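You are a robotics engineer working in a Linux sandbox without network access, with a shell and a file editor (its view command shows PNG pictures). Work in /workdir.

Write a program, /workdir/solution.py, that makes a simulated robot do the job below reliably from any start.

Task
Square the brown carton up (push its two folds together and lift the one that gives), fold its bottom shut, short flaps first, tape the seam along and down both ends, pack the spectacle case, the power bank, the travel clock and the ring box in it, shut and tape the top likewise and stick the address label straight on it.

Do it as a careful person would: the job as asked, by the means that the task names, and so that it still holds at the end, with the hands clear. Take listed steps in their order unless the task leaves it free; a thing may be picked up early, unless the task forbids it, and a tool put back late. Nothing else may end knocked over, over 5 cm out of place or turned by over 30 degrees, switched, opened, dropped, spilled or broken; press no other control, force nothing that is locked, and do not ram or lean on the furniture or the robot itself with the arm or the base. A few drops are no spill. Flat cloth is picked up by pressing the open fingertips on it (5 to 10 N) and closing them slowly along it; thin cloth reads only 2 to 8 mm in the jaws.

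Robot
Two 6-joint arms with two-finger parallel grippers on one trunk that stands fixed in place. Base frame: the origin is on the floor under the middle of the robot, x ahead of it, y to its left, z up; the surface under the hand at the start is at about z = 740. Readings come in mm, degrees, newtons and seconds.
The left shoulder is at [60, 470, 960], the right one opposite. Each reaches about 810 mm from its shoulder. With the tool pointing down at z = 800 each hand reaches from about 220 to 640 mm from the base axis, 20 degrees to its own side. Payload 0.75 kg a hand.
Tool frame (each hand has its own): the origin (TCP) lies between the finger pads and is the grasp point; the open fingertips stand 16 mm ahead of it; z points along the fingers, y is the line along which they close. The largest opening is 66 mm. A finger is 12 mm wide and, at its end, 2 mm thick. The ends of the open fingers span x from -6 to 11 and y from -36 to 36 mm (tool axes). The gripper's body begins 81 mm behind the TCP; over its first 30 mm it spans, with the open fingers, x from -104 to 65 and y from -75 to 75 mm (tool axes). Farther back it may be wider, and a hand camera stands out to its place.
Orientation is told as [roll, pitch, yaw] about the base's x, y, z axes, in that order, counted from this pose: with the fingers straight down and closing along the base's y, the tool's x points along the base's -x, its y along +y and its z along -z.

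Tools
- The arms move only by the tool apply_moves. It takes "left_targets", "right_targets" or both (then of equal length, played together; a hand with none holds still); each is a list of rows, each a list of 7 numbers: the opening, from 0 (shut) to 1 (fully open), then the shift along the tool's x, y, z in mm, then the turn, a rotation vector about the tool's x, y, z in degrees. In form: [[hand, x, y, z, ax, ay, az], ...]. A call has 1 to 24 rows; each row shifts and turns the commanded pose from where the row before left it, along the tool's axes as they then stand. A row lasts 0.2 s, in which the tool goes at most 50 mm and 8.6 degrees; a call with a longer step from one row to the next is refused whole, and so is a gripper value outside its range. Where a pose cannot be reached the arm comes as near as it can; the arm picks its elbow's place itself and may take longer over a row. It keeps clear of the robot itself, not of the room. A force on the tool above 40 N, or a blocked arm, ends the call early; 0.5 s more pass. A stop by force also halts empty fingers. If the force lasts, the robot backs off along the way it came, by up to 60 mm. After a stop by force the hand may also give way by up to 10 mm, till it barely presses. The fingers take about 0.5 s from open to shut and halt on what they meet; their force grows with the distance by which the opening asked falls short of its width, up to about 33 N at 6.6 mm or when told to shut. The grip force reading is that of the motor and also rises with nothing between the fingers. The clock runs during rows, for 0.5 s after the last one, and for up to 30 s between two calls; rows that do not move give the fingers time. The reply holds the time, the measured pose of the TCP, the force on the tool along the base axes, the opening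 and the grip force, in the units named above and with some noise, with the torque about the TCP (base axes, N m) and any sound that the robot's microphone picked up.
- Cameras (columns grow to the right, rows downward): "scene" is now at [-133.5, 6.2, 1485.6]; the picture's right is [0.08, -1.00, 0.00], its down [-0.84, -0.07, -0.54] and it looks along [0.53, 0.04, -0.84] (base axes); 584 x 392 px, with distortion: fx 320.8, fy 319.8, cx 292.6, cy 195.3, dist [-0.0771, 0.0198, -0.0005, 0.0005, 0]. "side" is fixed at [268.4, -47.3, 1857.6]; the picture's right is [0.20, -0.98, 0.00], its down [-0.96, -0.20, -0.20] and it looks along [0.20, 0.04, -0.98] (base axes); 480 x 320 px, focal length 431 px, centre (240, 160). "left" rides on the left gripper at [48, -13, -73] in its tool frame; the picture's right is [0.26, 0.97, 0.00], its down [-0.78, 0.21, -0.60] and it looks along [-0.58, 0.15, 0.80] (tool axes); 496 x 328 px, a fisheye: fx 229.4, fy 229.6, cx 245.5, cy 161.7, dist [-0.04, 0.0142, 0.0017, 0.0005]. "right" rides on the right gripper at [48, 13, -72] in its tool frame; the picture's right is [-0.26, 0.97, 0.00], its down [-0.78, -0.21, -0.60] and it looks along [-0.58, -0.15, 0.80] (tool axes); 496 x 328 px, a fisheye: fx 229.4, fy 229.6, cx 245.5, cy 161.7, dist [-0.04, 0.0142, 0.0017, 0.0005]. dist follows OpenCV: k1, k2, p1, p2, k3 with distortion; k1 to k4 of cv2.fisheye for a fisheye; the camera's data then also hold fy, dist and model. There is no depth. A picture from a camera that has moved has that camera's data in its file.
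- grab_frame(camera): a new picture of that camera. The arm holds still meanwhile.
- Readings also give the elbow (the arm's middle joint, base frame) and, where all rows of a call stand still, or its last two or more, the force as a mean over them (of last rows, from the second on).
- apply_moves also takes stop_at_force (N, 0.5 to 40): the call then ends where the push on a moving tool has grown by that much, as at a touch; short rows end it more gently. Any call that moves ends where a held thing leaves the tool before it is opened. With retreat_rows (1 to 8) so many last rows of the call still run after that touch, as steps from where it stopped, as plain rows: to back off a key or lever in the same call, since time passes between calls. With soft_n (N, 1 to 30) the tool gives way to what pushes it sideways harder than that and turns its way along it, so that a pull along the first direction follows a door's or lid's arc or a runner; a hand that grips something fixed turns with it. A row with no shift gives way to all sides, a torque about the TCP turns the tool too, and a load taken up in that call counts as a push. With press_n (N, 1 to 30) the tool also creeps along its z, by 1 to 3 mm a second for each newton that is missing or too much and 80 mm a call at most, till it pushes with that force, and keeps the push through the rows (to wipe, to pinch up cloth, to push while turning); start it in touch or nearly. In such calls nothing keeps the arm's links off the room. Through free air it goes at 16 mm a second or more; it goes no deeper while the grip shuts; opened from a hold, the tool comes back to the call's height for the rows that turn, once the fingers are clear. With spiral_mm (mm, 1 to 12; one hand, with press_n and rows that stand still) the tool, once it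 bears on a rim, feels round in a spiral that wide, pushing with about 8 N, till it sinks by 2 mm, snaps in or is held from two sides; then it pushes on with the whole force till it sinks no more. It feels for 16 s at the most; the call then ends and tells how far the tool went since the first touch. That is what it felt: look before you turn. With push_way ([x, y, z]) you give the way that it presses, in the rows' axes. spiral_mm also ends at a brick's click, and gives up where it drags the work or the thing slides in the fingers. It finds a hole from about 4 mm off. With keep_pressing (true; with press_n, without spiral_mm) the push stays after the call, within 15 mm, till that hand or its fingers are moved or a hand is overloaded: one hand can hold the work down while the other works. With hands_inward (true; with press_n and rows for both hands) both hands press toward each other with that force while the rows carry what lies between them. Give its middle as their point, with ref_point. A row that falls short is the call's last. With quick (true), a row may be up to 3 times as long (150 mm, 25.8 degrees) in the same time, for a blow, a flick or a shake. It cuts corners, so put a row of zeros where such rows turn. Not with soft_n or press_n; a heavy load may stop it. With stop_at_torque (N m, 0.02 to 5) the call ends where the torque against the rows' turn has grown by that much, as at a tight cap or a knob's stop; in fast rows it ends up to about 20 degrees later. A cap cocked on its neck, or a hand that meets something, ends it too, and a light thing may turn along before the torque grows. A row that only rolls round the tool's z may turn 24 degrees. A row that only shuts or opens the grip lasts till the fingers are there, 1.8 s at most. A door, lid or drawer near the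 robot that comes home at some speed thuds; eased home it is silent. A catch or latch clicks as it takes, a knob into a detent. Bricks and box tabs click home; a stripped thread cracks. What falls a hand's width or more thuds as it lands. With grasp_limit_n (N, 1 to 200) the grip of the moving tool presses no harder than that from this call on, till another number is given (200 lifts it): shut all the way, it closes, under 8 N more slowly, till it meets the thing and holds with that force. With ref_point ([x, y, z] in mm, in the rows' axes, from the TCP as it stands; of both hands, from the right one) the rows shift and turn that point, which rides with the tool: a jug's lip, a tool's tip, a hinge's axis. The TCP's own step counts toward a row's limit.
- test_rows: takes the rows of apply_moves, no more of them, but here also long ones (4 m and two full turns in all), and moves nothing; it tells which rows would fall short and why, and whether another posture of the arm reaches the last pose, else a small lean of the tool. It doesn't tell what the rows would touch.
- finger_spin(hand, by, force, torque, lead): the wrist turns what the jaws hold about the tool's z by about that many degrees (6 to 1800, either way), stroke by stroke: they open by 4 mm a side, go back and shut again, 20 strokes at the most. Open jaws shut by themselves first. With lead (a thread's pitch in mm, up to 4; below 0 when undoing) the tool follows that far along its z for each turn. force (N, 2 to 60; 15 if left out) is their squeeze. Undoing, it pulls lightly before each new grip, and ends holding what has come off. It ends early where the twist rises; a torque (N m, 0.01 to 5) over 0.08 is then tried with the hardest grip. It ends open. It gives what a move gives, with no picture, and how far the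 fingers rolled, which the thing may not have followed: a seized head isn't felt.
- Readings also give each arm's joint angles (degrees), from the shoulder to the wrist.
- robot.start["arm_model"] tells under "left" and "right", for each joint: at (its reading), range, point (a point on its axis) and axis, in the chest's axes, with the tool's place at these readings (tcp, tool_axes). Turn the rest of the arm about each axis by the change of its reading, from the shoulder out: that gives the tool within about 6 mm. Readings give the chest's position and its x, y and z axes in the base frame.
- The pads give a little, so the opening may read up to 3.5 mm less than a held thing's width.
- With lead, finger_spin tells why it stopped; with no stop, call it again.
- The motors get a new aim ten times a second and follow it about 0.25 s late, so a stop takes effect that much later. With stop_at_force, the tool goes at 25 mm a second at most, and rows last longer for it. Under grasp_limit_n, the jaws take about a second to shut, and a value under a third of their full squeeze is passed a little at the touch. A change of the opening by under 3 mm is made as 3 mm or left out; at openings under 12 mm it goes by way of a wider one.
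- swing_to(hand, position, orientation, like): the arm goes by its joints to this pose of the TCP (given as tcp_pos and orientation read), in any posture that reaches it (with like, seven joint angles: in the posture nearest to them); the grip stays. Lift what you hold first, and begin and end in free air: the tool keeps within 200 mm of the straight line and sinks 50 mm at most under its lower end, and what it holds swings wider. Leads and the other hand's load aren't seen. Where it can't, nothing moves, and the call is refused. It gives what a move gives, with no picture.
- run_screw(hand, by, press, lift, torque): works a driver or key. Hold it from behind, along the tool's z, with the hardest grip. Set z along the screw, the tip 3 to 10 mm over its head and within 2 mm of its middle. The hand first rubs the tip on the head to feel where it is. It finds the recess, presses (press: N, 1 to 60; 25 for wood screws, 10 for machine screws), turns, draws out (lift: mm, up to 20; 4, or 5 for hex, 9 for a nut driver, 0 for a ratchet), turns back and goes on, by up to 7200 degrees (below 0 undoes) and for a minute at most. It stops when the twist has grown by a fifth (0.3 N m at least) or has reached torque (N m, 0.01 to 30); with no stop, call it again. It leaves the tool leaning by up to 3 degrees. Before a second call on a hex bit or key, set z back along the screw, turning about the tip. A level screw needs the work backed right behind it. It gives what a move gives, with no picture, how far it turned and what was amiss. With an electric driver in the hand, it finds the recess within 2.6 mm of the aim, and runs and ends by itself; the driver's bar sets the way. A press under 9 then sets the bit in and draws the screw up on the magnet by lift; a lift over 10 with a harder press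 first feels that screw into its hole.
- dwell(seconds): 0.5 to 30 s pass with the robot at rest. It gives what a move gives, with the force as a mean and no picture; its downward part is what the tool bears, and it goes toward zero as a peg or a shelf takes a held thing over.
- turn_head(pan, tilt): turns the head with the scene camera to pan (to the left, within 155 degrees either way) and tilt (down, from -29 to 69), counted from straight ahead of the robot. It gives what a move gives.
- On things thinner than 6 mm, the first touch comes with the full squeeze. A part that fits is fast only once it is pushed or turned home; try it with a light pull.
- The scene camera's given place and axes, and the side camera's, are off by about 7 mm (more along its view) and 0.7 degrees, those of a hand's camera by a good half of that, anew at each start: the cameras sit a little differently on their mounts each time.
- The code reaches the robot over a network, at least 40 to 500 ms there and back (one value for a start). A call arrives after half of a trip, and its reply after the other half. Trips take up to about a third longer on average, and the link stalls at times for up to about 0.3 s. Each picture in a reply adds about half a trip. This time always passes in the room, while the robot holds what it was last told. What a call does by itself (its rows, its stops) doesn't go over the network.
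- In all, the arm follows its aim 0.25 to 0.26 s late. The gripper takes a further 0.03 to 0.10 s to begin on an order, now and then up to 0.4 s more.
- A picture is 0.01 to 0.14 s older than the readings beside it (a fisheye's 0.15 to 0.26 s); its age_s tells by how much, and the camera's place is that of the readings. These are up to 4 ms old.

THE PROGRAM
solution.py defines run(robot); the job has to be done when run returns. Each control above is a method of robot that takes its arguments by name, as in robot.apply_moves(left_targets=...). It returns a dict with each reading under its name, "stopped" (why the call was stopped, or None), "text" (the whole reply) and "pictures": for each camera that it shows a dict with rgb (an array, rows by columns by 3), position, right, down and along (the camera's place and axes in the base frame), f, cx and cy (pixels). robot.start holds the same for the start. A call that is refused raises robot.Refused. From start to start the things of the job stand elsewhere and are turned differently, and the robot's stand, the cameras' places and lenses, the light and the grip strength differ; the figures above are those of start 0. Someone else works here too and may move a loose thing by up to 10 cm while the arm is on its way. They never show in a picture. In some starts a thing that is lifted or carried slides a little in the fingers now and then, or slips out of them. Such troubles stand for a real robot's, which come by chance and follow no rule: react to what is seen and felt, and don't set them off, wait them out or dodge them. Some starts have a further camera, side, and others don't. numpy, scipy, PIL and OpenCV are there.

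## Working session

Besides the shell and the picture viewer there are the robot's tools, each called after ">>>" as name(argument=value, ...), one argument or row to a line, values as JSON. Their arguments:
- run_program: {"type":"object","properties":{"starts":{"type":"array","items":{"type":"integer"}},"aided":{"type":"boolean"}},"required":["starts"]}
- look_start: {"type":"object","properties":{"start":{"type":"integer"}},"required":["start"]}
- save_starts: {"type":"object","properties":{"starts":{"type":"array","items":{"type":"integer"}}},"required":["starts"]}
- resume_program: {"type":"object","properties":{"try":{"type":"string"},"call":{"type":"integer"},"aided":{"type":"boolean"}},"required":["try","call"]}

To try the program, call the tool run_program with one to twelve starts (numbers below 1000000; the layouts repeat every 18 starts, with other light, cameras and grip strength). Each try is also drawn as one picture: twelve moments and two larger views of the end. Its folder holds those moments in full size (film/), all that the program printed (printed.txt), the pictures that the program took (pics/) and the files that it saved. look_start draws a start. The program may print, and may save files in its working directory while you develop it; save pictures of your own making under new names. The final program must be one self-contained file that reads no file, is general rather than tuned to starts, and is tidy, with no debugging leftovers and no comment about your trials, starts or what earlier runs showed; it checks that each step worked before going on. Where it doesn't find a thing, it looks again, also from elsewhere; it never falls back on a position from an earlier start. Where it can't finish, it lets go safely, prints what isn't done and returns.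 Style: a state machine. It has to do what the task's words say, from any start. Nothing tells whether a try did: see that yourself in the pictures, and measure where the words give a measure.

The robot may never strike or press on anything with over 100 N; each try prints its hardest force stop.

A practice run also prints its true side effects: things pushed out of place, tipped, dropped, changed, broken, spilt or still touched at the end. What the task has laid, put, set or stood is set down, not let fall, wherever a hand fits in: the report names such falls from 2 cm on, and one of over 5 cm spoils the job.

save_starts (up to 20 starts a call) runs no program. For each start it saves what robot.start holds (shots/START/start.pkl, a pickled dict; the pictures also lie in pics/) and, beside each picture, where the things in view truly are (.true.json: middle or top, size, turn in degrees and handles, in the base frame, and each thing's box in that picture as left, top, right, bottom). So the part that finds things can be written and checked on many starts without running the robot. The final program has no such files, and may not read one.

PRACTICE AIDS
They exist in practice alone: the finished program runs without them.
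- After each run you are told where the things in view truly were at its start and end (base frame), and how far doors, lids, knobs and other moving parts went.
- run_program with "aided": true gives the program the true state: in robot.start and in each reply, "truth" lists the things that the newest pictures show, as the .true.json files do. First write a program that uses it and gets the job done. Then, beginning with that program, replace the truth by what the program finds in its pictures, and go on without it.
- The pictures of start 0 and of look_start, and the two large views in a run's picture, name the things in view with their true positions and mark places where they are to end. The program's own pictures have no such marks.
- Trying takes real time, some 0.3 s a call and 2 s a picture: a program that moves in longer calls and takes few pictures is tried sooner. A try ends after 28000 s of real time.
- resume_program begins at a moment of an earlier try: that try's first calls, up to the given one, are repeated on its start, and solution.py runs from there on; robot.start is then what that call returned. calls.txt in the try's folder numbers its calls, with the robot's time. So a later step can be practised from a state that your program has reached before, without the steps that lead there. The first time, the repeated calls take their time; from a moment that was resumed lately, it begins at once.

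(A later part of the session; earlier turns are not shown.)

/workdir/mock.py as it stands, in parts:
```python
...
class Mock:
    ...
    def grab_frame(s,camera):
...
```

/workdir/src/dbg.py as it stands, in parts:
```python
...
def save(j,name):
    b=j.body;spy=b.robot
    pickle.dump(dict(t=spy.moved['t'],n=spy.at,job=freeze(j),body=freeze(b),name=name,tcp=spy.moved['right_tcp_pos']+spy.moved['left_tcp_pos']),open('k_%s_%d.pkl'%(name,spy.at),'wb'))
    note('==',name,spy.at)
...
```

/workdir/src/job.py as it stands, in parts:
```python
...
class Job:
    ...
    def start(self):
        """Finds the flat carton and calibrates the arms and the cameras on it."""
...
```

View /workdir/v/end102.png

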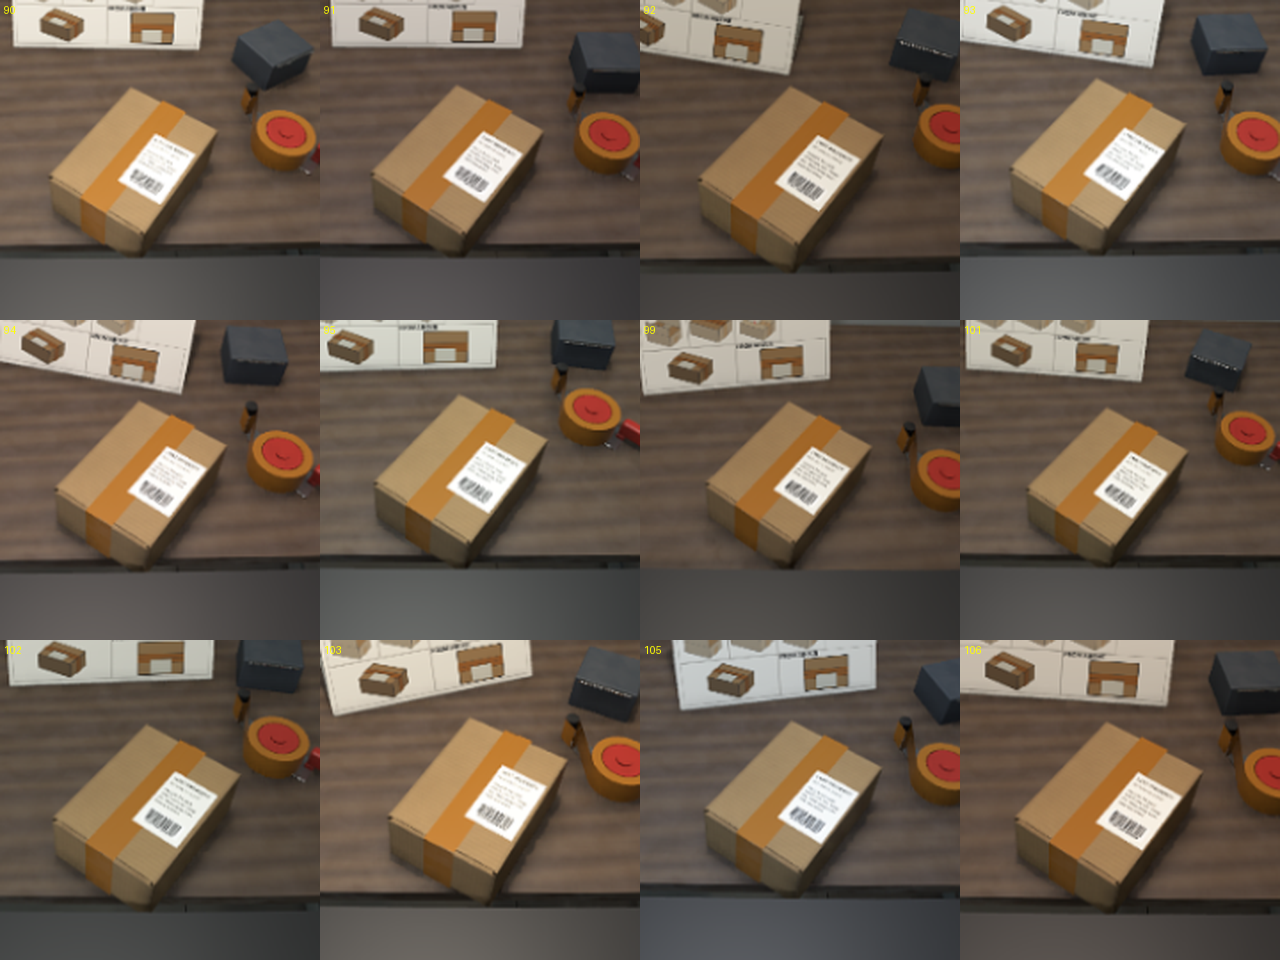

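```bash
cd /workdir && sed -n 596,630p solution.py; grep -n "def take_good" -A62 solution.py; grep -n "def take_gun" -A50 solution.py; grep -n "def check_tape" -A32 solution.py
```

```text
    def seek(self, what, see, name, lookouts=None):
        """What see finds in the head's picture or else in a hand's, taken from lookouts or over its own side."""
        found = see(self.look("scene"))
        own_side = [(vec(x, y * SIDE[name], 1180), vec(x + 120, y * SIDE[name], TABLE))
                    for x, y in ((300, 380), (420, 250), (420, 480))]
        for eye, target in lookouts or own_side:
            if found is None:
                found = see(self.peer(name, eye, target))
                self.withdraw(name)
        if found is None:
            raise Failed("the %s is not in sight" % what)
        return found

    def play(self, steps, knocks=1, **options):
        """Runs lists of (pose, grip) for one arm or both; False where a stop that was asked for ended them."""
        count = max(len(s) for s in steps.values())
        steps = {name: s + s[-1:] * (count - len(s)) for name, s in steps.items()}
        for first in range(0, count, 24):
            rows = {name + "_targets": [self.arms[name].row(*step) for step in s[first:first + 24]]
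                    for name, s in steps.items()}
            reply = self.update(self.robot.apply_moves(**rows, **options))
            why = reply["stopped"] or ""
            if not why and "out of reach" not in reply["text"]:
                continue
            row = re.search(r"row (\d+)", why)
            done = min(first + (int(row.group(1)) if row else 24), count) - 1
            rest = {name: steps[name][done:] if name in steps else [(arm.goal, arm.grip)]
                    for name, arm in self.arms.items()}
            for arm in self.arms.values():
                arm.anchor()
            if "stop_at_force" in options:
                return False
            return self.resume(rest, knocks if re.search("force|blocked", why or "blocked") else 0)
        return True

2058:    def take_good(self):
2059-        """Picks the next thing up; one that was lost and is not on the table is looked for in the carton."""
2060-        body, (good, *others) = self.body, self.unpacked
2061-        picture, area = body.look("scene"), ON_TABLE & ~self.carton.footprint()
2062-        for other in others:
2063-            place = see_good(body, other, picture, area)
2064-            if place is not None:
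2065-                body.obstacles[other.name] = other.lying(*place), other.half
2066-        try:
2067-            place = body.seek(good.name, lambda view: see_good(body, good, view, area), "left")
2068-        except Failed:
2069-            if self.packing and self.packing.good is good and self.packing.fell_into(self.carton):
2070-                return self.packed()
2071-            raise
2072-        body.obstacles[good.name] = good.lying(*place), good.half
2073-        self.packing = Packing(body, good)
2074-        self.packing.take(place, self.carton)
2075-        del body.obstacles[good.name]
2076-        return "stow"
2077-
2078-    def stow(self):
2079-        self.packing.hover(self.carton)
2080-        self.confirm()
2081-        self.packing.set_down(self.carton)
2082-        return self.packed()
2083-
2084-    def peel_label(self):
2085-        self.labelling = Labelling(self.body)
2086-        self.labelling.peel()
2087-        return "lay_label"
2088-
2089-    def lay_label(self):
2090-        self.labelling.hover(self.carton)
2091-        self.confirm(within=25)
2092-        self.labelling.lay()
2093-        return "smooth_label"
2094-
2095-    def smooth_label(self):
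2096-        if self.labelling.smooth() < 6:
2097-            self.done("stick the label on straight")
2098-        return None
2099-
2100-    # When a step has gone wrong.
2101-
2102-    def recover(self, state):
2103-        """Frees the hands, finds the carton anew and names the state to go on with."""
2104-        body = self.body
2105-        body.back_off()
2106-        if self.gun.holds():
2107-            body.withdraw("left")
2108-            return "lay_gun"
2109-        if state == "lay_label" and body.right.held:
2110-            self.find()
2111-            return state
2112-        if state == "stow" and self.packing.holds():
2113-            self.find()
2114-            if not self.misplaced("take_good"):
2115-                return state
2116-            self.packing.put_back()
2117-        for name, arm in body.arms.items():
2118-            arm.carry()
2119-            body.jaws(name, 1)
2120-        if state in ("flip", "check_flip"):
2013:    def take_gun(self):
2014-        self.gun.take()
2015-        return "lay_gun" if self.taped else "tape"
2016-
2017-    def tape(self):
2018-        way = Taping(self.body, self.carton, self.gun)
2019-        way.hover()
2020-        self.confirm(*(self.carton.with_flaps(angle, 90) for angle in (70, 90)))
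2021-        way.tape()
2022-        self.taped = True
2023-        self.note_carton(self.carton.with_flaps(90, 90))
2024-        self.body.withdraw("left")
2025-        return "lay_gun"
2026-
2027-    def lay_gun(self):
2028-        self.gun.lay()
2029-        taped, self.taped = self.taped, False
2030-        if taped:
2031-            return "check_tape"
2032-        self.find(self.carton, *self.outcomes, flaps=8)
2033-        return "take_gun"
2034-
2035-    def check_tape(self):
2036-        if not is_taped(self.body, self.find(self.carton, self.carton.with_flaps(55, 88), flaps=3)):
2037-            raise Failed("the tape does not lie all along the seam and down both ends")
2038-        self.done("tape the {}")
2039-        self.body.withdraw()
2040-        return "flip" if self.carton.stance == INVERTED else "peel_label"
2041-
2042-    def flip(self):
2043-        way = Flip(self.body, self.carton)
2044-        way.hover()
2045-        self.confirm(Carton(UPRIGHT, *PACKING))
2046-        way.turn()
2047-        return "check_flip"
2048-
2049-    def check_flip(self):
2050-        """The carton has the same outline either way up, but the tape tells which way it stands."""
2051-        carton = self.find(*self.outcomes, Carton(UPRIGHT, *self.carton.x[:3]), shear=1, flaps=3)
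2052-        unturned = Carton(INVERTED, *carton.x[:4]).with_flaps(90, 90)
2053-        if not shows_tape(self.body.look("scene"), unturned.rim, SEAM):
2054-            return "take_good"
2055-        self.note_carton(unturned)
2056-        return "flip"
2057-
2058-    def take_good(self):
2059-        """Picks the next thing up; one that was lost and is not on the table is looked for in the carton."""
2060-        body, (good, *others) = self.body, self.unpacked
2061-        picture, area = body.look("scene"), ON_TABLE & ~self.carton.footprint()
2062-        for other in others:
2063-            place = see_good(body, other, picture, area)
2035:    def check_tape(self):
2036-        if not is_taped(self.body, self.find(self.carton, self.carton.with_flaps(55, 88), flaps=3)):
2037-            raise Failed("the tape does not lie all along the seam and down both ends")
2038-        self.done("tape the {}")
2039-        self.body.withdraw()
2040-        return "flip" if self.carton.stance == INVERTED else "peel_label"
2041-
2042-    def flip(self):
2043-        way = Flip(self.body, self.carton)
2044-        way.hover()
2045-        self.confirm(Carton(UPRIGHT, *PACKING))
2046-        way.turn()
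2047-        return "check_flip"
2048-
2049-    def check_flip(self):
2050-        """The carton has the same outline either way up, but the tape tells which way it stands."""
2051-        carton = self.find(*self.outcomes, Carton(UPRIGHT, *self.carton.x[:3]), shear=1, flaps=3)
2052-        unturned = Carton(INVERTED, *carton.x[:4]).with_flaps(90, 90)
2053-        if not shows_tape(self.body.look("scene"), unturned.rim, SEAM):
2054-            return "take_good"
2055-        self.note_carton(unturned)
2056-        return "flip"
2057-
2058-    def take_good(self):
2059-        """Picks the next thing up; one that was lost and is not on the table is looked for in the carton."""
2060-        body, (good, *others) = self.body, self.unpacked
2061-        picture, area = body.look("scene"), ON_TABLE & ~self.carton.footprint()
2062-        for other in others:
2063-            place = see_good(body, other, picture, area)
2064-            if place is not None:
2065-                body.obstacles[other.name] = other.lying(*place), other.half
2066-        try:
2067-            place = body.seek(good.name, lambda view: see_good(body, good, view, area), "left")
```

```bash
cd /workdir && python3 - <<'E'
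import glob,os
for s in (90,94,101,105):
    d=f'runs/102_start{s}'
    pics={}
    for f in glob.glob(d+'/pics/*.png'):
        n,c=os.path.basename(f)[:-4].split('_'); pics.setdefault(int(n),[]).append(c)
    print(s,' '.join(f"{n}{pics[n][0][0]}" for n in sorted(pics)))
E
sed -n 1,14p runs/102_start94/calls.txt; cat runs/102_start94/pics/011_left.json
```

```text
90 0s 6s 12l 17l 21l 26l 30l 34l 42r 47r 51r 56r 60r 64r 67s 69s 71s 98s 100s 130s 135s 149s 153s 165s 167s 181s 184s 200s 203s 220s 222s 240s 241s 247r 250r 259r 264r 266s 316r 326s 327s 331r 339s 361s 362s 363s 364s 369l 372l 383l 384s 395s 396s 397s 401l 404l 419l 420s 434s 438l 439s 453s 454s 455s 460l 463l 477l 478s 488s 489s 490s 495l 498l 511l 512s 523s 526s 539s 542s 559s 562s 581s 582s 588r 591r 599r 604r 606s 654r 665s 666s 670r 673s 677r 690r 696s 707r
94 0s 6s 11l 16l 20l 25l 29l 33l 41r 46r 50r 55r 59r 63r 66s 68s 70s 93s 95s 125s 130s 144s 148s 159s 161s 173s 176s 191s 193s 210s 211s 216r 219r 226r 232r 234s 286r 294s 295s 299r 308s 331s 332s 333s 334s 339l 342l 357l 358s 370s 371s 372s 377l 380l 395s 396s 397s 402l 405l 417l 418s 428s 429s 430s 435l 438l 451l 452s 462s 463s 464s 468l 471l 486l 487s 499s 502s 514s 517s 534s 537s 555s 556s 561r 564r 571r 576r 578s 626r 636s 637s 641r 644s 647r 654r 658s 668r
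101 0s 6s 11l 16l 20l 25l 29l 33l 40r 45r 49r 54r 58r 62r 65s 67s 69s 95s 97s 127s 132s 145s 149s 162s 164s 175s 178s 195s 197s 215s 216s 222r 225r 233r 239r 242s 292r 304s 305s 309r 315s 328s 334s 358s 359s 360s 361s 366l 369l 383l 384s 394s 395s 396s 400l 403l 417s 418s 419s 424l 427l 439l 440s 454s 455s 456s 461l 464l 477l 478s 488s 489s 490s 494l 497l 508l 509s 519s 522s 537s 540s 557s 560s 578s 579s 585r 588r 595r 601r 603s 650r 660s 661s 665r 668s 671r 678r 680s 690r
105 0s 6s 11l 16l 20l 25l 29l 33l 40r 45r 49r 54r 58r 62r 65s 67s 69s 94s 96s 122s 124s 154s 159s 171s 175s 187s 189s 203s 206s 221s 223s 242s 243s 249r 252r 268s 269s 275r 278r 284r 291r 293s 344r 352s 353s 357r 365s 387s 388s 389s 390s 395l 398l 411l 412s 424s 425s 426s 430l 433l 446l 447s 458s 459s 460s 465l 468l 481l 482s 494s 495s 496s 500l 503l 519l 520s 530s 533s 546s 549s 566s 569s 588s 589s 595r 598r 605r 611r 613s 661r 673s 674s 678r 681s 685r 695r 701s 710r
1 1.1 s turn_head
2 6.3 s apply_moves
3 7.1 s swing_to
4 7.9 s swing_to
5 8.0 s grab_frame
6 14.2 s apply_moves
7 18.0 s apply_moves
8 19.1 s dwell
9 19.2 s grab_frame
10 24.6 s apply_moves
11 25.9 s apply_moves
12 26.9 s dwell
13 27.1 s grab_frame
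14 31.4 s apply_moves
{"position": [146.7, 15.9, 1022.5], "right": [-0.5359, -0.5215, -0.664], "down": [-0.4705, 0.8375, -0.278], "along": [0.701, 0.1635, -0.6942], "f": 229.4, "cx": 245.5, "cy": 161.7, "fy": 229.6, "dist": [-0.04, 0.0142, 0.0017, 0.0005], "model": "fisheye", "age_s": 0.212}
```

```bash
cd /workdir && python3 - <<'E'
import glob,os
for s,a,b in ((90,401,439),(94,377,418),(101,400,440),(105,249,278)):
    d=f'runs/102_start{s}'
    pics=sorted(os.path.basename(f)[:-4] for f in glob.glob(d+'/pics/*.png') if not os.path.basename(f).startswith('000'))
    calls=[l.split() for l in open(d+'/calls.txt')]
    g=[c for c in calls if c[3]=='grab_frame']
    print(s,len(pics),len(g))
    name={c[0]:p for c,p in zip(g,pics)}
    on=False;out=[]
    for c in calls:
        p=name.get(c[0])
        if p and int(p[:3])==a: on=True
        if on: out.append(f"{c[0]}:{c[1]}:{p or c[3][:5]}")
        if p and int(p[:3])==b: break
    print(' '.join(out))
E
grep -n "^class Packing" -A135 solution.py
```

```text
90 96 96
361:906.7:401_left 362:909.4:apply 363:910.7:dwell 364:911.0:404_left 365:913.3:apply 366:914.7:apply 367:916.1:apply 368:917.6:apply 369:919.1:apply 370:921.8:apply 371:923.8:apply 372:925.5:apply 373:927.9:apply 374:930.3:apply 375:936.2:apply 376:939.2:apply 377:941.8:apply 378:943.1:dwell 379:943.4:419_left 380:943.9:420_scene 381:945.6:apply 382:947.0:apply 383:948.4:apply 384:949.8:apply 385:953.1:apply 386:954.6:apply 387:957.4:apply 388:958.8:apply 389:960.8:apply 390:966.4:apply 391:968.8:apply 392:974.5:apply 393:977.1:apply 394:977.4:434_scene 395:983.4:apply 396:987.5:apply 397:988.9:dwell 398:989.2:438_left 399:989.7:439_scene
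94 96 96
338:794.1:377_left 339:796.5:apply 340:797.7:dwell 341:797.8:380_left 342:799.8:apply 343:801.1:apply 344:802.5:apply 345:804.9:apply 346:806.7:apply 347:808.1:apply 348:810.4:apply 349:812.5:apply 350:813.7:apply 351:814.9:apply 352:820.4:apply 353:822.6:apply 354:823.4:swing 355:824.2:swing 356:824.3:395_scene 357:824.6:396_scene 358:825.1:397_scene 359:830.8:apply 360:833.0:apply 361:834.2:apply 362:835.3:dwell 363:835.4:402_left 364:837.9:apply 365:839.0:dwell 366:839.0:405_left 367:841.1:apply 368:842.4:apply 369:843.8:apply 370:846.2:apply 371:848.0:apply 372:849.4:apply 373:851.6:apply 374:853.8:apply 375:856.3:apply 376:861.2:apply 377:862.2:dwell 378:862.3:417_left 379:862.5:418_scene
101 98 98
361:826.2:400_left 362:828.6:apply 363:829.7:dwell 364:829.8:403_left 365:831.9:apply 366:833.4:apply 367:835.8:apply 368:837.6:apply 369:839.0:apply 370:841.2:apply 371:843.3:apply 372:844.5:apply 373:845.7:apply 374:851.2:apply 375:852.0:apply 376:852.8:swing 377:853.6:swing 378:853.7:417_scene 379:853.9:418_scene 380:854.3:419_scene 381:860.0:apply 382:860.7:apply 383:861.9:apply 384:863.0:dwell 385:863.1:424_left 386:865.5:apply 387:866.6:dwell 388:866.7:427_left 389:868.7:apply 390:869.9:apply 391:871.3:apply 392:873.8:apply 393:875.6:apply 394:876.9:apply 395:879.1:apply 396:881.3:apply 397:886.0:apply 398:888.4:apply 399:889.5:dwell 400:889.5:439_left 401:889.7:440_scene
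105 97 97
216:501.4:249_right 217:503.4:apply 218:504.4:dwell 219:504.5:252_right 220:507.2:apply 221:508.4:apply 222:509.6:apply 223:511.8:apply 224:514.4:apply 225:517.1:apply 226:519.5:apply 227:520.7:apply 228:521.9:apply 229:527.4:apply 230:528.3:apply 231:531.1:apply 232:531.9:swing 233:532.7:swing 234:532.8:268_scene 235:533.1:269_scene 236:536.8:apply 237:542.2:apply 238:543.2:apply 239:544.4:apply 240:545.5:dwell 241:545.5:275_right 242:547.4:apply 243:548.5:dwell 244:548.6:278_right
1665:class Packing:
1666-    """The left hand takes one thing from the table and sets it down in its slot."""
1667-
1668-    def __init__(self, body, good):
1669-        self.body, self.good, self.arm = body, good, body.left
1670-        self.grip, self.place, self.aside = good.grip, None, np.zeros(3)
1671-
1672-    def over(self, place, back=0.0):
1673-        return self.good.lying(*place) @ self.good.grip @ pose((max(0.0, 0.7 * back - 20), 0, -back))
1674-
1675-    def way_down(self, carton):
1676-        """The hand's poses from above the flaps down to the slot."""
1677-        slot = shifted(carton.frame @ self.good.slot, self.aside)
1678-        inward = -9 * np.sign(self.good.slot[0, 3]) * (abs(self.good.slot[0, 3]) > 30) * carton.frame[:3, 0]
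1679-        top = slot[:3, 3] + inward + (carton.middle[2] + 162 + self.good.half[2] - slot[2, 3]) * Z
1680-        lean = rot(np.cross(Z, self.arm.kin.shoulder - top), 12)
1681-        below = [shifted(slot, by) for by in (inward + 115 * Z, 45 * Z, 12 * Z, -2 * Z)]
1682-        return [T @ self.grip for T in [pose(top, lean @ slot[:3, :3])] + below]
1683-
1684-    def rating(self, place, way_down):
1685-        path = [self.over(place, 100), self.over(place, 12)]
1686-        onward = self.arm.kin.plan(path + way_down)[1]
1687-        return min(self.body.rate("left", path, ("goods", self.good.name)), 20) + np.clip(onward, -5, 5)
1688-
1689-    def hold(self, grip):
1690-        self.grip, self.arm.grasp = grip, inv(grip)
1691-        self.arm.carry(self.good.weight, inv(grip)[:3, 3], [apply(inv(grip), self.good.half * CORNERS)])
1692-
1693-    def holds(self):
1694-        return self.arm.grip == 0 and np.abs(self.arm.width - 2 * self.good.half).min() < 6
1695-
1696-    def check(self):
1697-        if not self.holds():
1698-            raise Failed("the %s is not in the hand" % self.good.name)
1699-
1700-    def take(self, place, carton):
1701-        """Picks the thing up the way round that suits its slot, looking on the way down."""
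1702-        body, good, way_down = self.body, self.good, self.way_down(carton)
1703-        place = max((place + (0, 0, turn) for turn in good.turns), key=lambda p: self.rating(p, way_down))
1704-        self.arm.carry()
1705-        body.travel(grip={"left": 1}, left=[self.over(place, 100), self.over(place)])
1706-        for back, limit in ((100, 30), (50, 12)):
1707-            body.move(left=self.over(place, back), speed=60)
1708-            seen = see_good(body, good, body.look("left"), np.linalg.norm(PLAN - place[:2], axis=2) < 125)
1709-            if seen is not None:
1710-                seen[2] = place[2] + wrap(seen[2] - place[2], good.turns[1])
1711-            if seen is None or np.linalg.norm(seen - place) > limit:
1712-                raise Failed("the %s was moved" % good.name)
1713-            self.place = place = seen
1714-        body.move(left=self.over(place, 28), speed=40, settle=1.2)
1715-        body.move(left=self.over(place, 10), speed=25, rest=0)
1716-        body.move(left=self.over(place), speed=8)
1717-        body.jaws("left", 0, 5)
1718-        self.hold(good.grip)
1719-        for rise, speed in ((0, 25), (22, 25), (72, 50)):
1720-            body.move(left=shifted(self.over(place), rise * Z), speed=speed, rest=3)
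1721-            self.check()
1722-
1723-    def hover(self, carton):
1724-        """Brings the thing over the carton and looks how it sits in the jaws."""
1725-        self.body.travel(rate=40, left=self.way_down(carton))
1726-        self.check()
1727-        self.hold(inv(see_held(self.body, self.arm, self.good.views, self.good.boxes)))
1728-        self.grip = shifted(self.good.grip, (self.grip - self.good.grip)[:3, 3] * (0.5, 0, 1))
1729-
1730-    def let_go(self):
1731-        self.arm.carry()
1732-        self.body.jaws("left", min(1.0, (max(self.arm.width, 2 * self.good.half[1]) + 10) / OPENING), 4)
1733-
1734-    def fell_into(self, carton):
1735-        picture = self.body.peer("left", shifted(carton.rim, (0, 30, 330))[:3, 3], carton.middle)
1736-        return see_good(self.body, self.good, picture, carton.footprint()) is not None
1737-
1738-    def put_back(self):
1739-        down = self.good.lying(*self.place) @ self.grip
1740-        self.body.travel(rate=40, left=[shifted(down, 70 * Z), down])
1741-        self.body.move(left=shifted(down, 14 * Z), speed=40)
1742-        self.body.move(left=down, speed=8)
1743-        self.let_go()
1744-
1745-    def set_down(self, carton):
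1746-        """Lowers the thing into its slot; if it catches, it is lifted out to be tried a little aside."""
1747-        body, (top, *way, down) = self.body, self.way_down(carton)
1748-        body.move(left=top, speed=40, settle=2)
1749-        for T in way:
1750-            body.move(left=T, speed=45, settle=2 * (T is not way[-1]))
1751-            if np.linalg.norm(self.arm.lag()) > 9:
1752-                self.aside = np.clip(self.aside - self.arm.lag() * (0.7, 0.7, 0), -7, 7)
1753-                body.move(left=top, speed=45)
1754-                raise Failed("the %s did not go down freely" % self.good.name)
1755-        body.move(left=down, speed=8)
1756-        held = self.holds()
1757-        self.let_go()
1758-        body.move(left=way[::-1] + [top], speed=60)
1759-        if not held:
1760-            raise Failed("the %s slipped out of the hand" % self.good.name)
1761-
1762-
1763-# ---- Labelling ----
1764-
1765-LABEL = [(np.eye(4), vec(57, 38, 0.3))]
1766-FEEDER_HEIGHT = TABLE + 75
1767-AT_FEEDER = (np.abs(PLAN - (630, -430)) < (210, 175)).all(2)
1768-
1769-
1770-def label_view(body, picture):
1771-    red, yellow, light = against_card(body, picture)
1772-    return picture, ramp(light, 0.0, 0.3) * ramp(-red - yellow, 0.1, 0.3)
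1773-
1774-
1775-def label_lying(x, y, yaw, z=FEEDER_HEIGHT):
1776-    return pose((x, y, z), rot(Z, yaw))
1777-
1778-
1779-def see_label(body, picture, guess=None, z=FEEDER_HEIGHT):
1780-    """Where the label lies at this height, as x, y and the way from its free end, or None."""
1781-    view = label_view(body, picture)
1782-    if guess is None:
1783-        guess = locate(view, LABEL, z, range(-90, 90, 6), AT_FEEDER)[:3]
1784-    reaches = (4, 3, 3) if picture.camera == "scene" else (24, 12, 6, 3)
1785-    fit = Fit(lambda x: (placed(label_lying(*x, z), LABEL), None), [view], guess, (10, 10, 5), reaches)
1786-    return fit.x if fit.share > 0.45 and fit.agreed > 15 else None
1787-
1788-
1789-class Labelling:
1790-    """The right hand peels the label off its feeder by the free end, rolls it on to the top and presses it down."""
1791-
1792-    SPOT, LENGTH = pose((0, 44, 2.5), rot(Z, 180)), 99.0
1793-
1794-    def __init__(self, body):
1795-        self.body, self.arm, self.spot = body, body.right, None
1796-
1797-    def on(self, frame, dip=35, along=-43.0, back=0.0):
1798-        """The hand with its fingertips at a place of the label, closing on its two faces."""
1799-        return frame @ hand((along, 0, 0), slope(0, dip), slope(0, dip + 90), (1, 0, 16 + back))
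1800-
```

```bash
cd /workdir && cp solution.py sol_102.py && cat > solution.py <<'E'
def run(robot):
    print(robot.start["stopped"])
    print(robot.start["text"][:900])
    robot.grab_frame(camera="left")
    robot.grab_frame(camera="right")
    robot.grab_frame(camera="scene")
E
grep -n "def back_off" -A16 sol_102.py; grep -n "    def take(self)" -A40 sol_102.py
```

```text
766:    def back_off(self):
767-        """Stops pushing and lifts the hands until they are clear of things."""
768-        for arm in self.arms.values():
769-            arm.push = np.zeros(3)
770-        for _ in range(3):
771-            near = [arm for arm in self.arms.values() if self.clearance(arm, arm.q, ("wall",)) < 15]
772-            if near:
773-                self.joints({arm.name: arm.kin.lifted(arm.q_goal, 40, 0) for arm in near}, rate=15)
774-
775-    def withdraw(self, *names):
776-        """Takes arms out of the way and out of the scene camera's view."""
777-        names = names or SIDE
778-        self.travel(**{name: REST for name in names})
779-        for name in names:
780-            if not self.arms[name].sure:
781-                self.swing(name, REST)
782-
1421:    def take(self):
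1422-        """Picks the gun up; if it lies too near the wall for the working grip, it is first slid away a little."""
1423-        body = self.body
1424-        place = body.seek("tape gun", lambda picture: see_gun(body, picture), "right")
1425-        self.arm.carry()
1426-        shift = self.off_wall(gun_lying(*place) @ self.grip(self.TILT))
1427-        if shift[1] > 8:
1428-            place = self.grasp(place, 12) + shift
1429-            body.move(right=shifted(self.arm.goal, shift), speed=20, settle=2)
1430-            self.let_go()
1431-        place = self.grasp(place, self.TILT)
1432-        if self.home is None or not self.away and np.linalg.norm(place - self.home) > 25:
1433-            self.home = place
1434-        self.taken, self.away, grip = True, True, self.arm.goal
1435-        self.hold(inv(self.grip(self.TILT)))
1436-        for height, speed in ((40, 25), (130, 70)):
1437-            body.move(right=shifted(grip, height * Z), speed=speed)
1438-            self.check()
1439-        self.droop()
1440-
1441-    def lay(self):
1442-        """Lowers the gun till it lies flat; a sunken nose lands first and turns back in the jaws."""
1443-        body, lying = self.body, gun_lying(*self.home)
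1444-        grip = lying @ self.grip(self.TILT)
1445-        body.travel(rate=35, right=[shifted(grip, self.off_wall(grip) + by * Z) for by in (130, 0)])
1446-        droop = self.droop()
1447-        droop *= droop > 3
1448-        down = lying @ inv(self.arm.grasp) @ pose((0, 0, 0), rot(Y, -droop))
1449-        down = shifted(down, self.off_wall(down))
1450-        body.move(right=shifted(down, (20 + 3.4 * droop) * Z), speed=50, settle=2.5)
1451-        self.check()
1452-        body.move(right=shifted(down, -2 * Z), speed=8, stop_at_force=38)
1453-        if self.arm.T[2, 3] > down[2, 3] + 15:
1454-            raise Failed("something is in the tape gun's place")
1455-        self.away = False
1456-        self.let_go()
1457-
1458-
1459-def gun_at(rim, x, z, lean, y=0.0):
1460-    """The gun with its roller at a place on the seam's plane and its handle leaning ahead."""
1461-    sn, cs = sincos(lean)
```

>>> resume_program(
  try="102_start94",
  call=349,
)

```text
start 94: the program ran to its end; ended at 814 s after 3 calls; force stops 0; side effects: power bank was let fall 3 cm into its place; picture: runs/103_start94/film.png
truly, at the start (base frame, mm): brown carton middle [387.0, 34.0, 742.0], turned -78.0 degrees; spectacle case middle [345.0, 267.0, 757.0], turned -2.0 degrees; brown carton inside top [343.0, 24.0, 828.0], turned -78.0 degrees; power bank middle [529.0, 354.0, 751.0], turned -167.0 degrees; travel clock middle [312.0, 360.0, 753.0], turned 125.0 degrees; ring box middle [584.0, 262.0, 757.0], turned 163.0 degrees; address label middle [674.0, -356.0, 815.0], turned -95.0 degrees; brown carton front bottom flap middle [295.0, 13.0, 742.0], turned to 0.0 degrees (shut 90.0, open 0.0); brown carton back bottom flap middle [331.0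, -152.0, 752.0], turned to 0.0 degrees (shut 90.0, open 0.0); brown carton left bottom flap middle [291.0, 49.0, 749.0], turned to 0.0 degrees (shut 90.0, open 0.0); brown carton back wall middle [423.0, -132.0, 752.0], turned to 178.0 degrees (shut 90.0, open 0.0); brown carton left wall middle [379.0, 68.0, 749.0], turned to 2.0 degrees (shut 90.0, open 0.0); brown carton front top flap middle [478.0, 54.0, 742.0], turned to 0.0 degrees (shut 90.0, open 0.0); brown carton left top flap middle [467.0, 87.0, 749.0], turned to 0.0 degrees (shut 90.0, open 0.0); brown carton back top flap middle [514.0, -112.0, 752.0], turned to 0.0 degrees (shut 90.0, open 0.0); red tape gun middle [402.0, -375.0, 769.0], turned 46.0 degrees
truly, at the end (base frame, mm): brown carton middle [364.0, -102.0, 792.0], turned 168.0 degrees; spectacle case middle [371.0, -12.0, 762.0], turned -102.0 degrees; brown carton inside top [382.0, -17.0, 748.0], turned 168.0 degrees; power bank middle [537.0, 352.0, 751.0], turned -161.0 degrees; travel clock middle [312.0, 360.0, 753.0], turned 125.0 degrees; ring box middle [584.0, 262.0, 757.0], turned 163.0 degrees; address label middle [674.0, -356.0, 815.0], turned -95.0 degrees; brown carton back wall middle [396.0, 69.0, 792.0], turned to 91.5 degrees (shut 90.0, open 0.0); brown carton back top flap middle [396.0, 69.0, 886.0], turned to -0.4 degrees (shut 90.0, open 0.0); brown carton back bottom flap middle [387.0, 27.0, 742.0], turned to 90.0 degrees (shut 90.0, open 0.0); brown carton left wall middle [499.0, -42.0, 792.0], turned to 88.5 degrees (shut 90.0, open 0.0); brown carton left top flap middle [499.0, -42.0, 882.0], turned to -0.0 degrees (shut 90.0, open 0.0); brown carton left bottom flap middle [457.0, -34.0, 746.0], turned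 to 89.8 degrees (shut 90.0, open 0.0); brown carton right wall middle [261.0, 10.0, 792.0], turned to 88.5 degrees (shut 90.0, open 0.0); brown carton right top flap middle [261.0, 9.0, 882.0], turned to -0.0 degrees (shut 90.0, open 0.0); carton leaflet middle [769.0, -19.0, 873.0], turned -105.0 degrees
truly, parts that move: brown carton front bottom flap turns from 90 (shut) to 0 (open) degrees: 0 at the start, 0 to 90.3 on the way, 90.1 at the end; brown carton back bottom flap turns from 90 (shut) to 0 (open) degrees: 0 at the start, 0 to 90.3 on the way, 90 at the end; brown carton left bottom flap turns from 90 (shut) to 0 (open) degrees: 0 at the start, -0.8 to 148 on the way, 89.8 at the end; brown carton back wall turns from 90 (shut) to 0 (open) degrees: 178 at the start, 45.1 to 178 on the way, 91.5 at the end; brown carton left wall turns from 90 (shut) to 0 (open) degrees: 2 at the start, 2 to 134.9 on the way, 88.5 at the end; brown carton front top flap turns from 90 (shut) to 0 (open) degrees: 0 at the start, 0 to 1.8 on the way, 0.9 at the end; brown carton left top flap turns from 90 (shut) to 0 (open) degrees: 0 at the start, 0 to 0 on the way, -0 at the end; brown carton back top flap turns from 90 (shut) to 0 (open) degrees: 0 at the start, -0.6 to 1.4 on the way, -0.4 at the end
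stopped in row 5 (left hand): the held thing left the tool; the commanded pose is now the measured one
t: 813.3
left_tcp_pos: [521.9, 352.8, 831.2]
left_orientation: [-0.2, 24.9, -166.8]
left_contact_force: [-2.1, -0.6, 0.2]
left_ft_torque: [0.02, -0.05, -0.05]
left_width: 0.0
left_grip_force: 23.7
left_joint angles: [19.8, 24.3, 0.0, 106.7, -27.1, 30.7, -125.8]
left_elbow: [227.0, 409.9, 1209.0]
right_tcp_pos: [361.8, -521.0, 1239.7]
right_orientation: [2.1, -29.1, -11.5]
right_contact_force: [0.7, -0.4, -0.2]
right_ft_torque: [-0.01, 0.0, 0.0]
right_width: 65.6
right_grip_force: 0.0
right_joint angles: [-10.7, -20.5, 0.0, 80.0, 1.8, 91.5, 0.7]
right_elbow: [12.1, -461.0, 1262.1]
left joints allow a turn about the tool's z of: [50.0, -300.0]
chest position: [0.2, 0.1, 960.0]
chest axes: [[1.0, 0.0, 0.0], [0.0, 1.0, 0.0], [0.0, 0.0, 1.0]]
head pan, tilt: [-0.1, 50.1]
stopped in row 5 (left hand): the held thing left the tool; the commanded pose is now the measured one
```

>>> resume_program(
  try="102_start101",
  call=371,
)

```text
start 101: the program ran to its end; ended at 843 s after 3 calls; force stops 0; side effects: power bank was let fall 3 cm into its place; picture: runs/104_start101/film.png
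truly, at the start (base frame, mm): spectacle case middle [384.0, 227.0, 757.0], turned 4.0 degrees; brown carton inside top [401.0, 29.0, 828.0], turned -103.0 degrees; power bank middle [574.0, 305.0, 751.0], turned -85.0 degrees; travel clock middle [377.0, 359.0, 753.0], turned 136.0 degrees; ring box middle [468.0, 337.0, 757.0], turned 85.0 degrees; address label middle [703.0, -361.0, 815.0], turned -117.0 degrees; brown carton back bottom flap middle [315.0, -126.0, 752.0], turned to 0.0 degrees (shut 90.0, open 0.0); brown carton back wall middle [407.0, -147.0, 752.0], turned to 178.0 degrees (shut 90.0, open 0.0); brown carton front bottom flap middle [353.0, 39.0, 742.0], turned to 0.0 degrees (shut 90.0, open 0.0); brown carton left bottom flap middle [364.0, 73.0, 749.0], turned to 0.0 degrees (shut 90.0, open 0.0); brown carton left wall middle [452.0, 53.0, 749.0], turned to 2.0 degrees (shut 90.0, open 0.0); brown carton back top flap middle [498.0, -168.0, 752.0], turned to 0.0 degrees (shut 90.0, open 0.0); brown carton front top flap middle [536.0, -2.0, 742.0], turned to 0.0 degrees (shut 90.0, open 0.0); brown carton left top flap middle [540.0, 33.0, 749.0], turned to 0.0 degrees (shut 90.0, open 0.0); red tape gun middle [475.0, -410.0, 769.0], turned 47.0 degrees
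truly, at the end (base frame, mm): brown carton middle [371.0, -97.0, 792.0], turned 171.0 degrees; spectacle case middle [373.0, -11.0, 762.0], turned -101.0 degrees; brown carton inside top [384.0, -12.0, 748.0], turned 171.0 degrees; power bank middle [579.0, 304.0, 751.0], turned -98.0 degrees; travel clock middle [377.0, 359.0, 753.0], turned 136.0 degrees; ring box middle [468.0, 337.0, 757.0], turned 85.0 degrees; address label middle [703.0, -361.0, 815.0], turned -117.0 degrees; brown carton back wall middle [392.0, 75.0, 792.0], turned to 92.1 degrees (shut 90.0, open 0.0); brown carton back top flap middle [392.0, 76.0, 886.0], turned to -0.6 degrees (shut 90.0, open 0.0); brown carton back bottom flap middle [385.0, 32.0, 742.0], turned to 90.0 degrees (shut 90.0, open 0.0); brown carton left wall middle [502.0, -30.0, 792.0], turned to 87.9 degrees (shut 90.0, open 0.0); brown carton left top flap middle [502.0, -30.0, 882.0], turned to 0.0 degrees (shut 90.0, open 0.0); brown carton left bottom flap middle [459.0, -25.0, 745.0], turned to 89.7 degrees (shut 90.0, open 0.0); carton leaflet middle [804.0, 8.0, 873.0], turned -95.0 degrees; brown carton front bottom flap middle [378.0, -55.0, 742.0], turned to 90.0 degrees (shut 90.0, open 0.0); brown carton right wall middle [261.0, 8.0, 792.0], turned to 87.9 degrees (shut 90.0, open 0.0)
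truly, parts that move: brown carton back bottom flap turns from 90 (shut) to 0 (open) degrees: 0 at the start, 0 to 90.3 on the way, 90 at the end; brown carton back wall turns from 90 (shut) to 0 (open) degrees: 178 at the start, 45.1 to 178 on the way, 92.1 at the end; brown carton front bottom flap turns from 90 (shut) to 0 (open) degrees: 0 at the start, 0 to 90.3 on the way, 90 at the end; brown carton left bottom flap turns from 90 (shut) to 0 (open) degrees: 0 at the start, 0 to 149.1 on the way, 89.7 at the end; brown carton left wall turns from 90 (shut) to 0 (open) degrees: 2 at the start, 2 to 134.9 on the way, 87.9 at the end; brown carton back top flap turns from 90 (shut) to 0 (open) degrees: 0 at the start, -0.6 to 2.3 on the way, -0.6 at the end; brown carton front top flap turns from 90 (shut) to 0 (open) degrees: 0 at the start, -0.2 to 1.7 on the way, 0.6 at the end; brown carton left top flap turns from 90 (shut) to 0 (open) degrees: 0 at the start, 0 to 0 on the way, 0 at the end
stopped in row 5 (left hand): the held thing left the tool; the commanded pose is now the measured one
t: 842.8
left_tcp_pos: [572.6, 311.3, 830.3]
left_orientation: [0.8, 23.9, 92.4]
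left_contact_force: [5.8, -1.5, 1.1]
left_ft_torque: [0.05, 0.12, -0.08]
left_width: 0.0
left_grip_force: 23.7
left_joint angles: [8.6, 42.5, 0.0, 72.8, 26.7, 63.4, 88.9]
left_elbow: [304.1, 432.8, 1141.0]
right_tcp_pos: [373.2, -516.9, 1245.1]
right_orientation: [2.3, -32.6, -10.1]
right_contact_force: [-0.4, -1.3, 0.8]
right_ft_torque: [0.02, -0.01, -0.02]
right_width: 65.7
right_grip_force: 0.1
right_joint angles: [-9.9, -20.6, 0.0, 80.3, 2.2, 87.7, 0.1]
right_elbow: [11.1, -461.1, 1261.8]
left joints allow a turn about the tool's z of: [260.0, -80.0]
chest position: [0.2, -0.1, 960.1]
chest axes: [[1.0, 0.0, 0.0], [0.0, 1.0, 0.0], [0.0, 0.0, 1.0]]
head pan, tilt: [0.0, 50.1]
stopped in row 5 (left hand): the held thing left the tool; the commanded pose is now the measured one
```

>>> resume_program(
  try="102_start105",
  call=226,
)

```text
start 105: the program ran to its end; ended at 520 s after 3 calls; force stops 0; side effects: none; picture: runs/105_start105/film.png
truly, at the start (base frame, mm): brown carton middle [475.0, 44.0, 742.0], turned -93.0 degrees; spectacle case middle [385.0, 235.0, 757.0], turned 4.0 degrees; brown carton inside top [430.0, 46.0, 828.0], turned -93.0 degrees; power bank middle [444.0, 336.0, 751.0], turned 128.0 degrees; travel clock middle [307.0, 336.0, 753.0], turned -113.0 degrees; ring box middle [608.0, 263.0, 757.0], turned -150.0 degrees; address label middle [640.0, -454.0, 815.0], turned -72.0 degrees; brown carton back bottom flap middle [374.0, -121.0, 752.0], turned to 0.0 degrees (shut 90.0, open 0.0); brown carton front bottom flap middle [381.0, 48.0, 742.0], turned to 0.0 degrees (shut 90.0, open 0.0); brown carton left bottom flap middle [387.0, 83.0, 749.0], turned to 0.0 degrees (shut 90.0, open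 0.0); brown carton back wall middle [467.0, -125.0, 752.0], turned to 178.0 degrees (shut 90.0, open 0.0); brown carton left wall middle [477.0, 79.0, 749.0], turned to 2.0 degrees (shut 90.0, open 0.0); brown carton back top flap middle [561.0, -130.0, 752.0], turned to 0.0 degrees (shut 90.0, open 0.0); brown carton front top flap middle [569.0, 40.0, 742.0], turned to 0.0 degrees (shut 90.0, open 0.0); brown carton left top flap middle [566.0, 75.0, 749.0], turned to 0.0 degrees (shut 90.0, open 0.0); red tape gun middle [437.0, -402.0, 769.0], turned 56.0 degrees
truly, at the end (base frame, mm): brown carton middle [313.0, -151.0, 876.0], turned -36.0 degrees; spectacle case middle [385.0, 235.0, 757.0], turned 4.0 degrees; power bank middle [444.0, 336.0, 751.0], turned 128.0 degrees; travel clock middle [307.0, 336.0, 753.0], turned -113.0 degrees; ring box middle [608.0, 263.0, 757.0], turned -150.0 degrees; address label middle [640.0, -454.0, 815.0], turned -72.0 degrees; red tape gun middle [437.0, -404.0, 769.0], turned 57.0 degrees; label feeder middle [665.0, -446.0, 777.0], turned -72.0 degrees; brown carton right wall middle [463.0, -153.0, 876.0], turned to 89.4 degrees (shut 90.0, open 0.0); brown carton right top flap middle [463.0, -154.0, 787.0], turned to -0.0 degrees (shut 90.0, open 0.0); brown carton right bottom flap middle [428.0, -128.0, 924.0], turned to 88.9 degrees (shut 90.0, open 0.0); brown carton front bottom flap middle [333.0, -123.0, 953.0], turned to 53.4 degrees (shut 90.0, open 0.0); brown carton front top flap middle [313.0, -151.0, 783.0], turned to 1.0 degrees (shut 90.0, open 0.0); brown carton back bottom flap middle [396.0, -40.0, 953.0], turned to 53.4 degrees (shut 90.0, open 0.0)
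truly, parts that move: brown carton back bottom flap turns from 90 (shut) to 0 (open) degrees: 0 at the start, 0 to 90.3 on the way, 53.4 at the end; brown carton front bottom flap turns from 90 (shut) to 0 (open) degrees: 0 at the start, 0 to 90.3 on the way, 53.4 at the end; brown carton left bottom flap turns from 90 (shut) to 0 (open) degrees: 0 at the start, -1.7 to 147.8 on the way, 90 at the end; brown carton back wall turns from 90 (shut) to 0 (open) degrees: 178 at the start, 45 to 178 on the way, 90.6 at the end; brown carton left wall turns from 90 (shut) to 0 (open) degrees: 2 at the start, 2 to 135 on the way, 89.4 at the end; brown carton back top flap turns from 90 (shut) to 0 (open) degrees: 0 at the start, -0.2 to 2 on the way, 1 at the end; brown carton front top flap turns from 90 (shut) to 0 (open) degrees: 0 at the start, -0.2 to 3.5 on the way, 1 at the end; brown carton left top flap turns from 90 (shut) to 0 (open) degrees: 0 at the start, 0 to 0 on the way, 0 at the end
None
t: 519.5
left_tcp_pos: [369.7, 526.5, 1242.5]
left_orientation: [-0.8, -31.3, 10.8]
left_contact_force: [0.6, 1.9, 1.7]
left_ft_torque: [-0.04, 0.19, -0.05]
left_width: 0.0
left_grip_force: 23.7
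left_joint angles: [-10.8, -20.3, 0.0, 80.0, 0.8, 89.0, -0.1]
left_elbow: [13.0, 460.9, 1261.9]
right_tcp_pos: [457.4, -456.7, 903.1]
right_orientation: [22.3, 45.1, -107.1]
right_contact_force: [-1.6, 1.1, -1.0]
right_ft_torque: [-0.1, -0.05, -0.19]
right_width: 0.0
right_grip_force: 24.4
right_joint angles: [-17.4, 6.6, 0.0, 129.9, 74.9, 42.9, 40.6]
right_elbow: [149.0, -498.0, 1251.1]
right joints allow a turn about the tool's z of: [130.0, -210.0]
chest position: [0.1, -0.1, 959.8]
chest axes: [[1.0, 0.0, 0.0], [0.0, 1.0, 0.0], [0.0, 0.0, 1.0]]
head pan, tilt: [0.1, 50.0]
```

```bash
cd /workdir && cp sol_102.py solution.py && md5sum solution.py && ls runs | tail -5
```

```text
1834ebe56b4ce68265400888caa88a99  solution.py
102_start95
102_start99
103_start94
104_start101
105_start105
```

```bash
cd /workdir; python3 - <<'E'
import glob,os
from PIL import Image, ImageDraw
import numpy as np
S=[90,91,92,93,94,95,99,101,102,103,105,106]
for part,SS in enumerate((S[:6],S[6:])):
    W=Image.new('RGB',(4*300,6*200))
    for r,s in enumerate(SS):
        d=f'runs/102_start{s}'
        pics=sorted(os.path.basename(f)[:-4] for f in glob.glob(d+'/pics/*.png') if not os.path.basename(f).startswith('000'))
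        # check_tape: ... right (lay gun), scene, scene, right
        hits=[i for i in range(3,len(pics)) if pics[i].endswith('right') and pics[i-1].endswith('scene') and pics[i-2].endswith('scene') and pics[i-3].endswith('right') and int(pics[i-3][:3])-int(pics[i-4][:3])>35 and pics[i-4].endswith('scene')]
        print(s,[pics[i] for i in hits])
        for k,i in enumerate(hits[:2]):
            for j,p in enumerate((pics[i-1],pics[i])):
                im=Image.open(f'{d}/pics/{p}.png').convert('RGB')
                if p.endswith('scene'): im=im.crop((225,140,435,280))
                im=im.resize((300,200),Image.LANCZOS)
                im=Image.fromarray((255*(np.asarray(im)/255.)**.75).astype('uint8'))
                ImageDraw.Draw(im).text((3,3),f'{s} {"bottom" if k==0 else "top"} {p}',fill=(255,255,0))
                W.paste(im,((2*k+j)*300,r*200))
    W.save(f'v/tape102_{part}.png')
E
```

```text
90 ['331_right', '670_right']
91 ['308_right', '671_right']
92 ['303_right', '621_right']
93 ['311_right', '638_right']
94 ['299_right', '641_right']
95 ['301_right', '620_right']
99 ['330_right', '657_right']
101 ['309_right', '665_right']
102 ['308_right', '632_right']
103 ['309_right', '677_right']
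105 ['357_right', '678_right']
106 ['331_right', '666_right']
```

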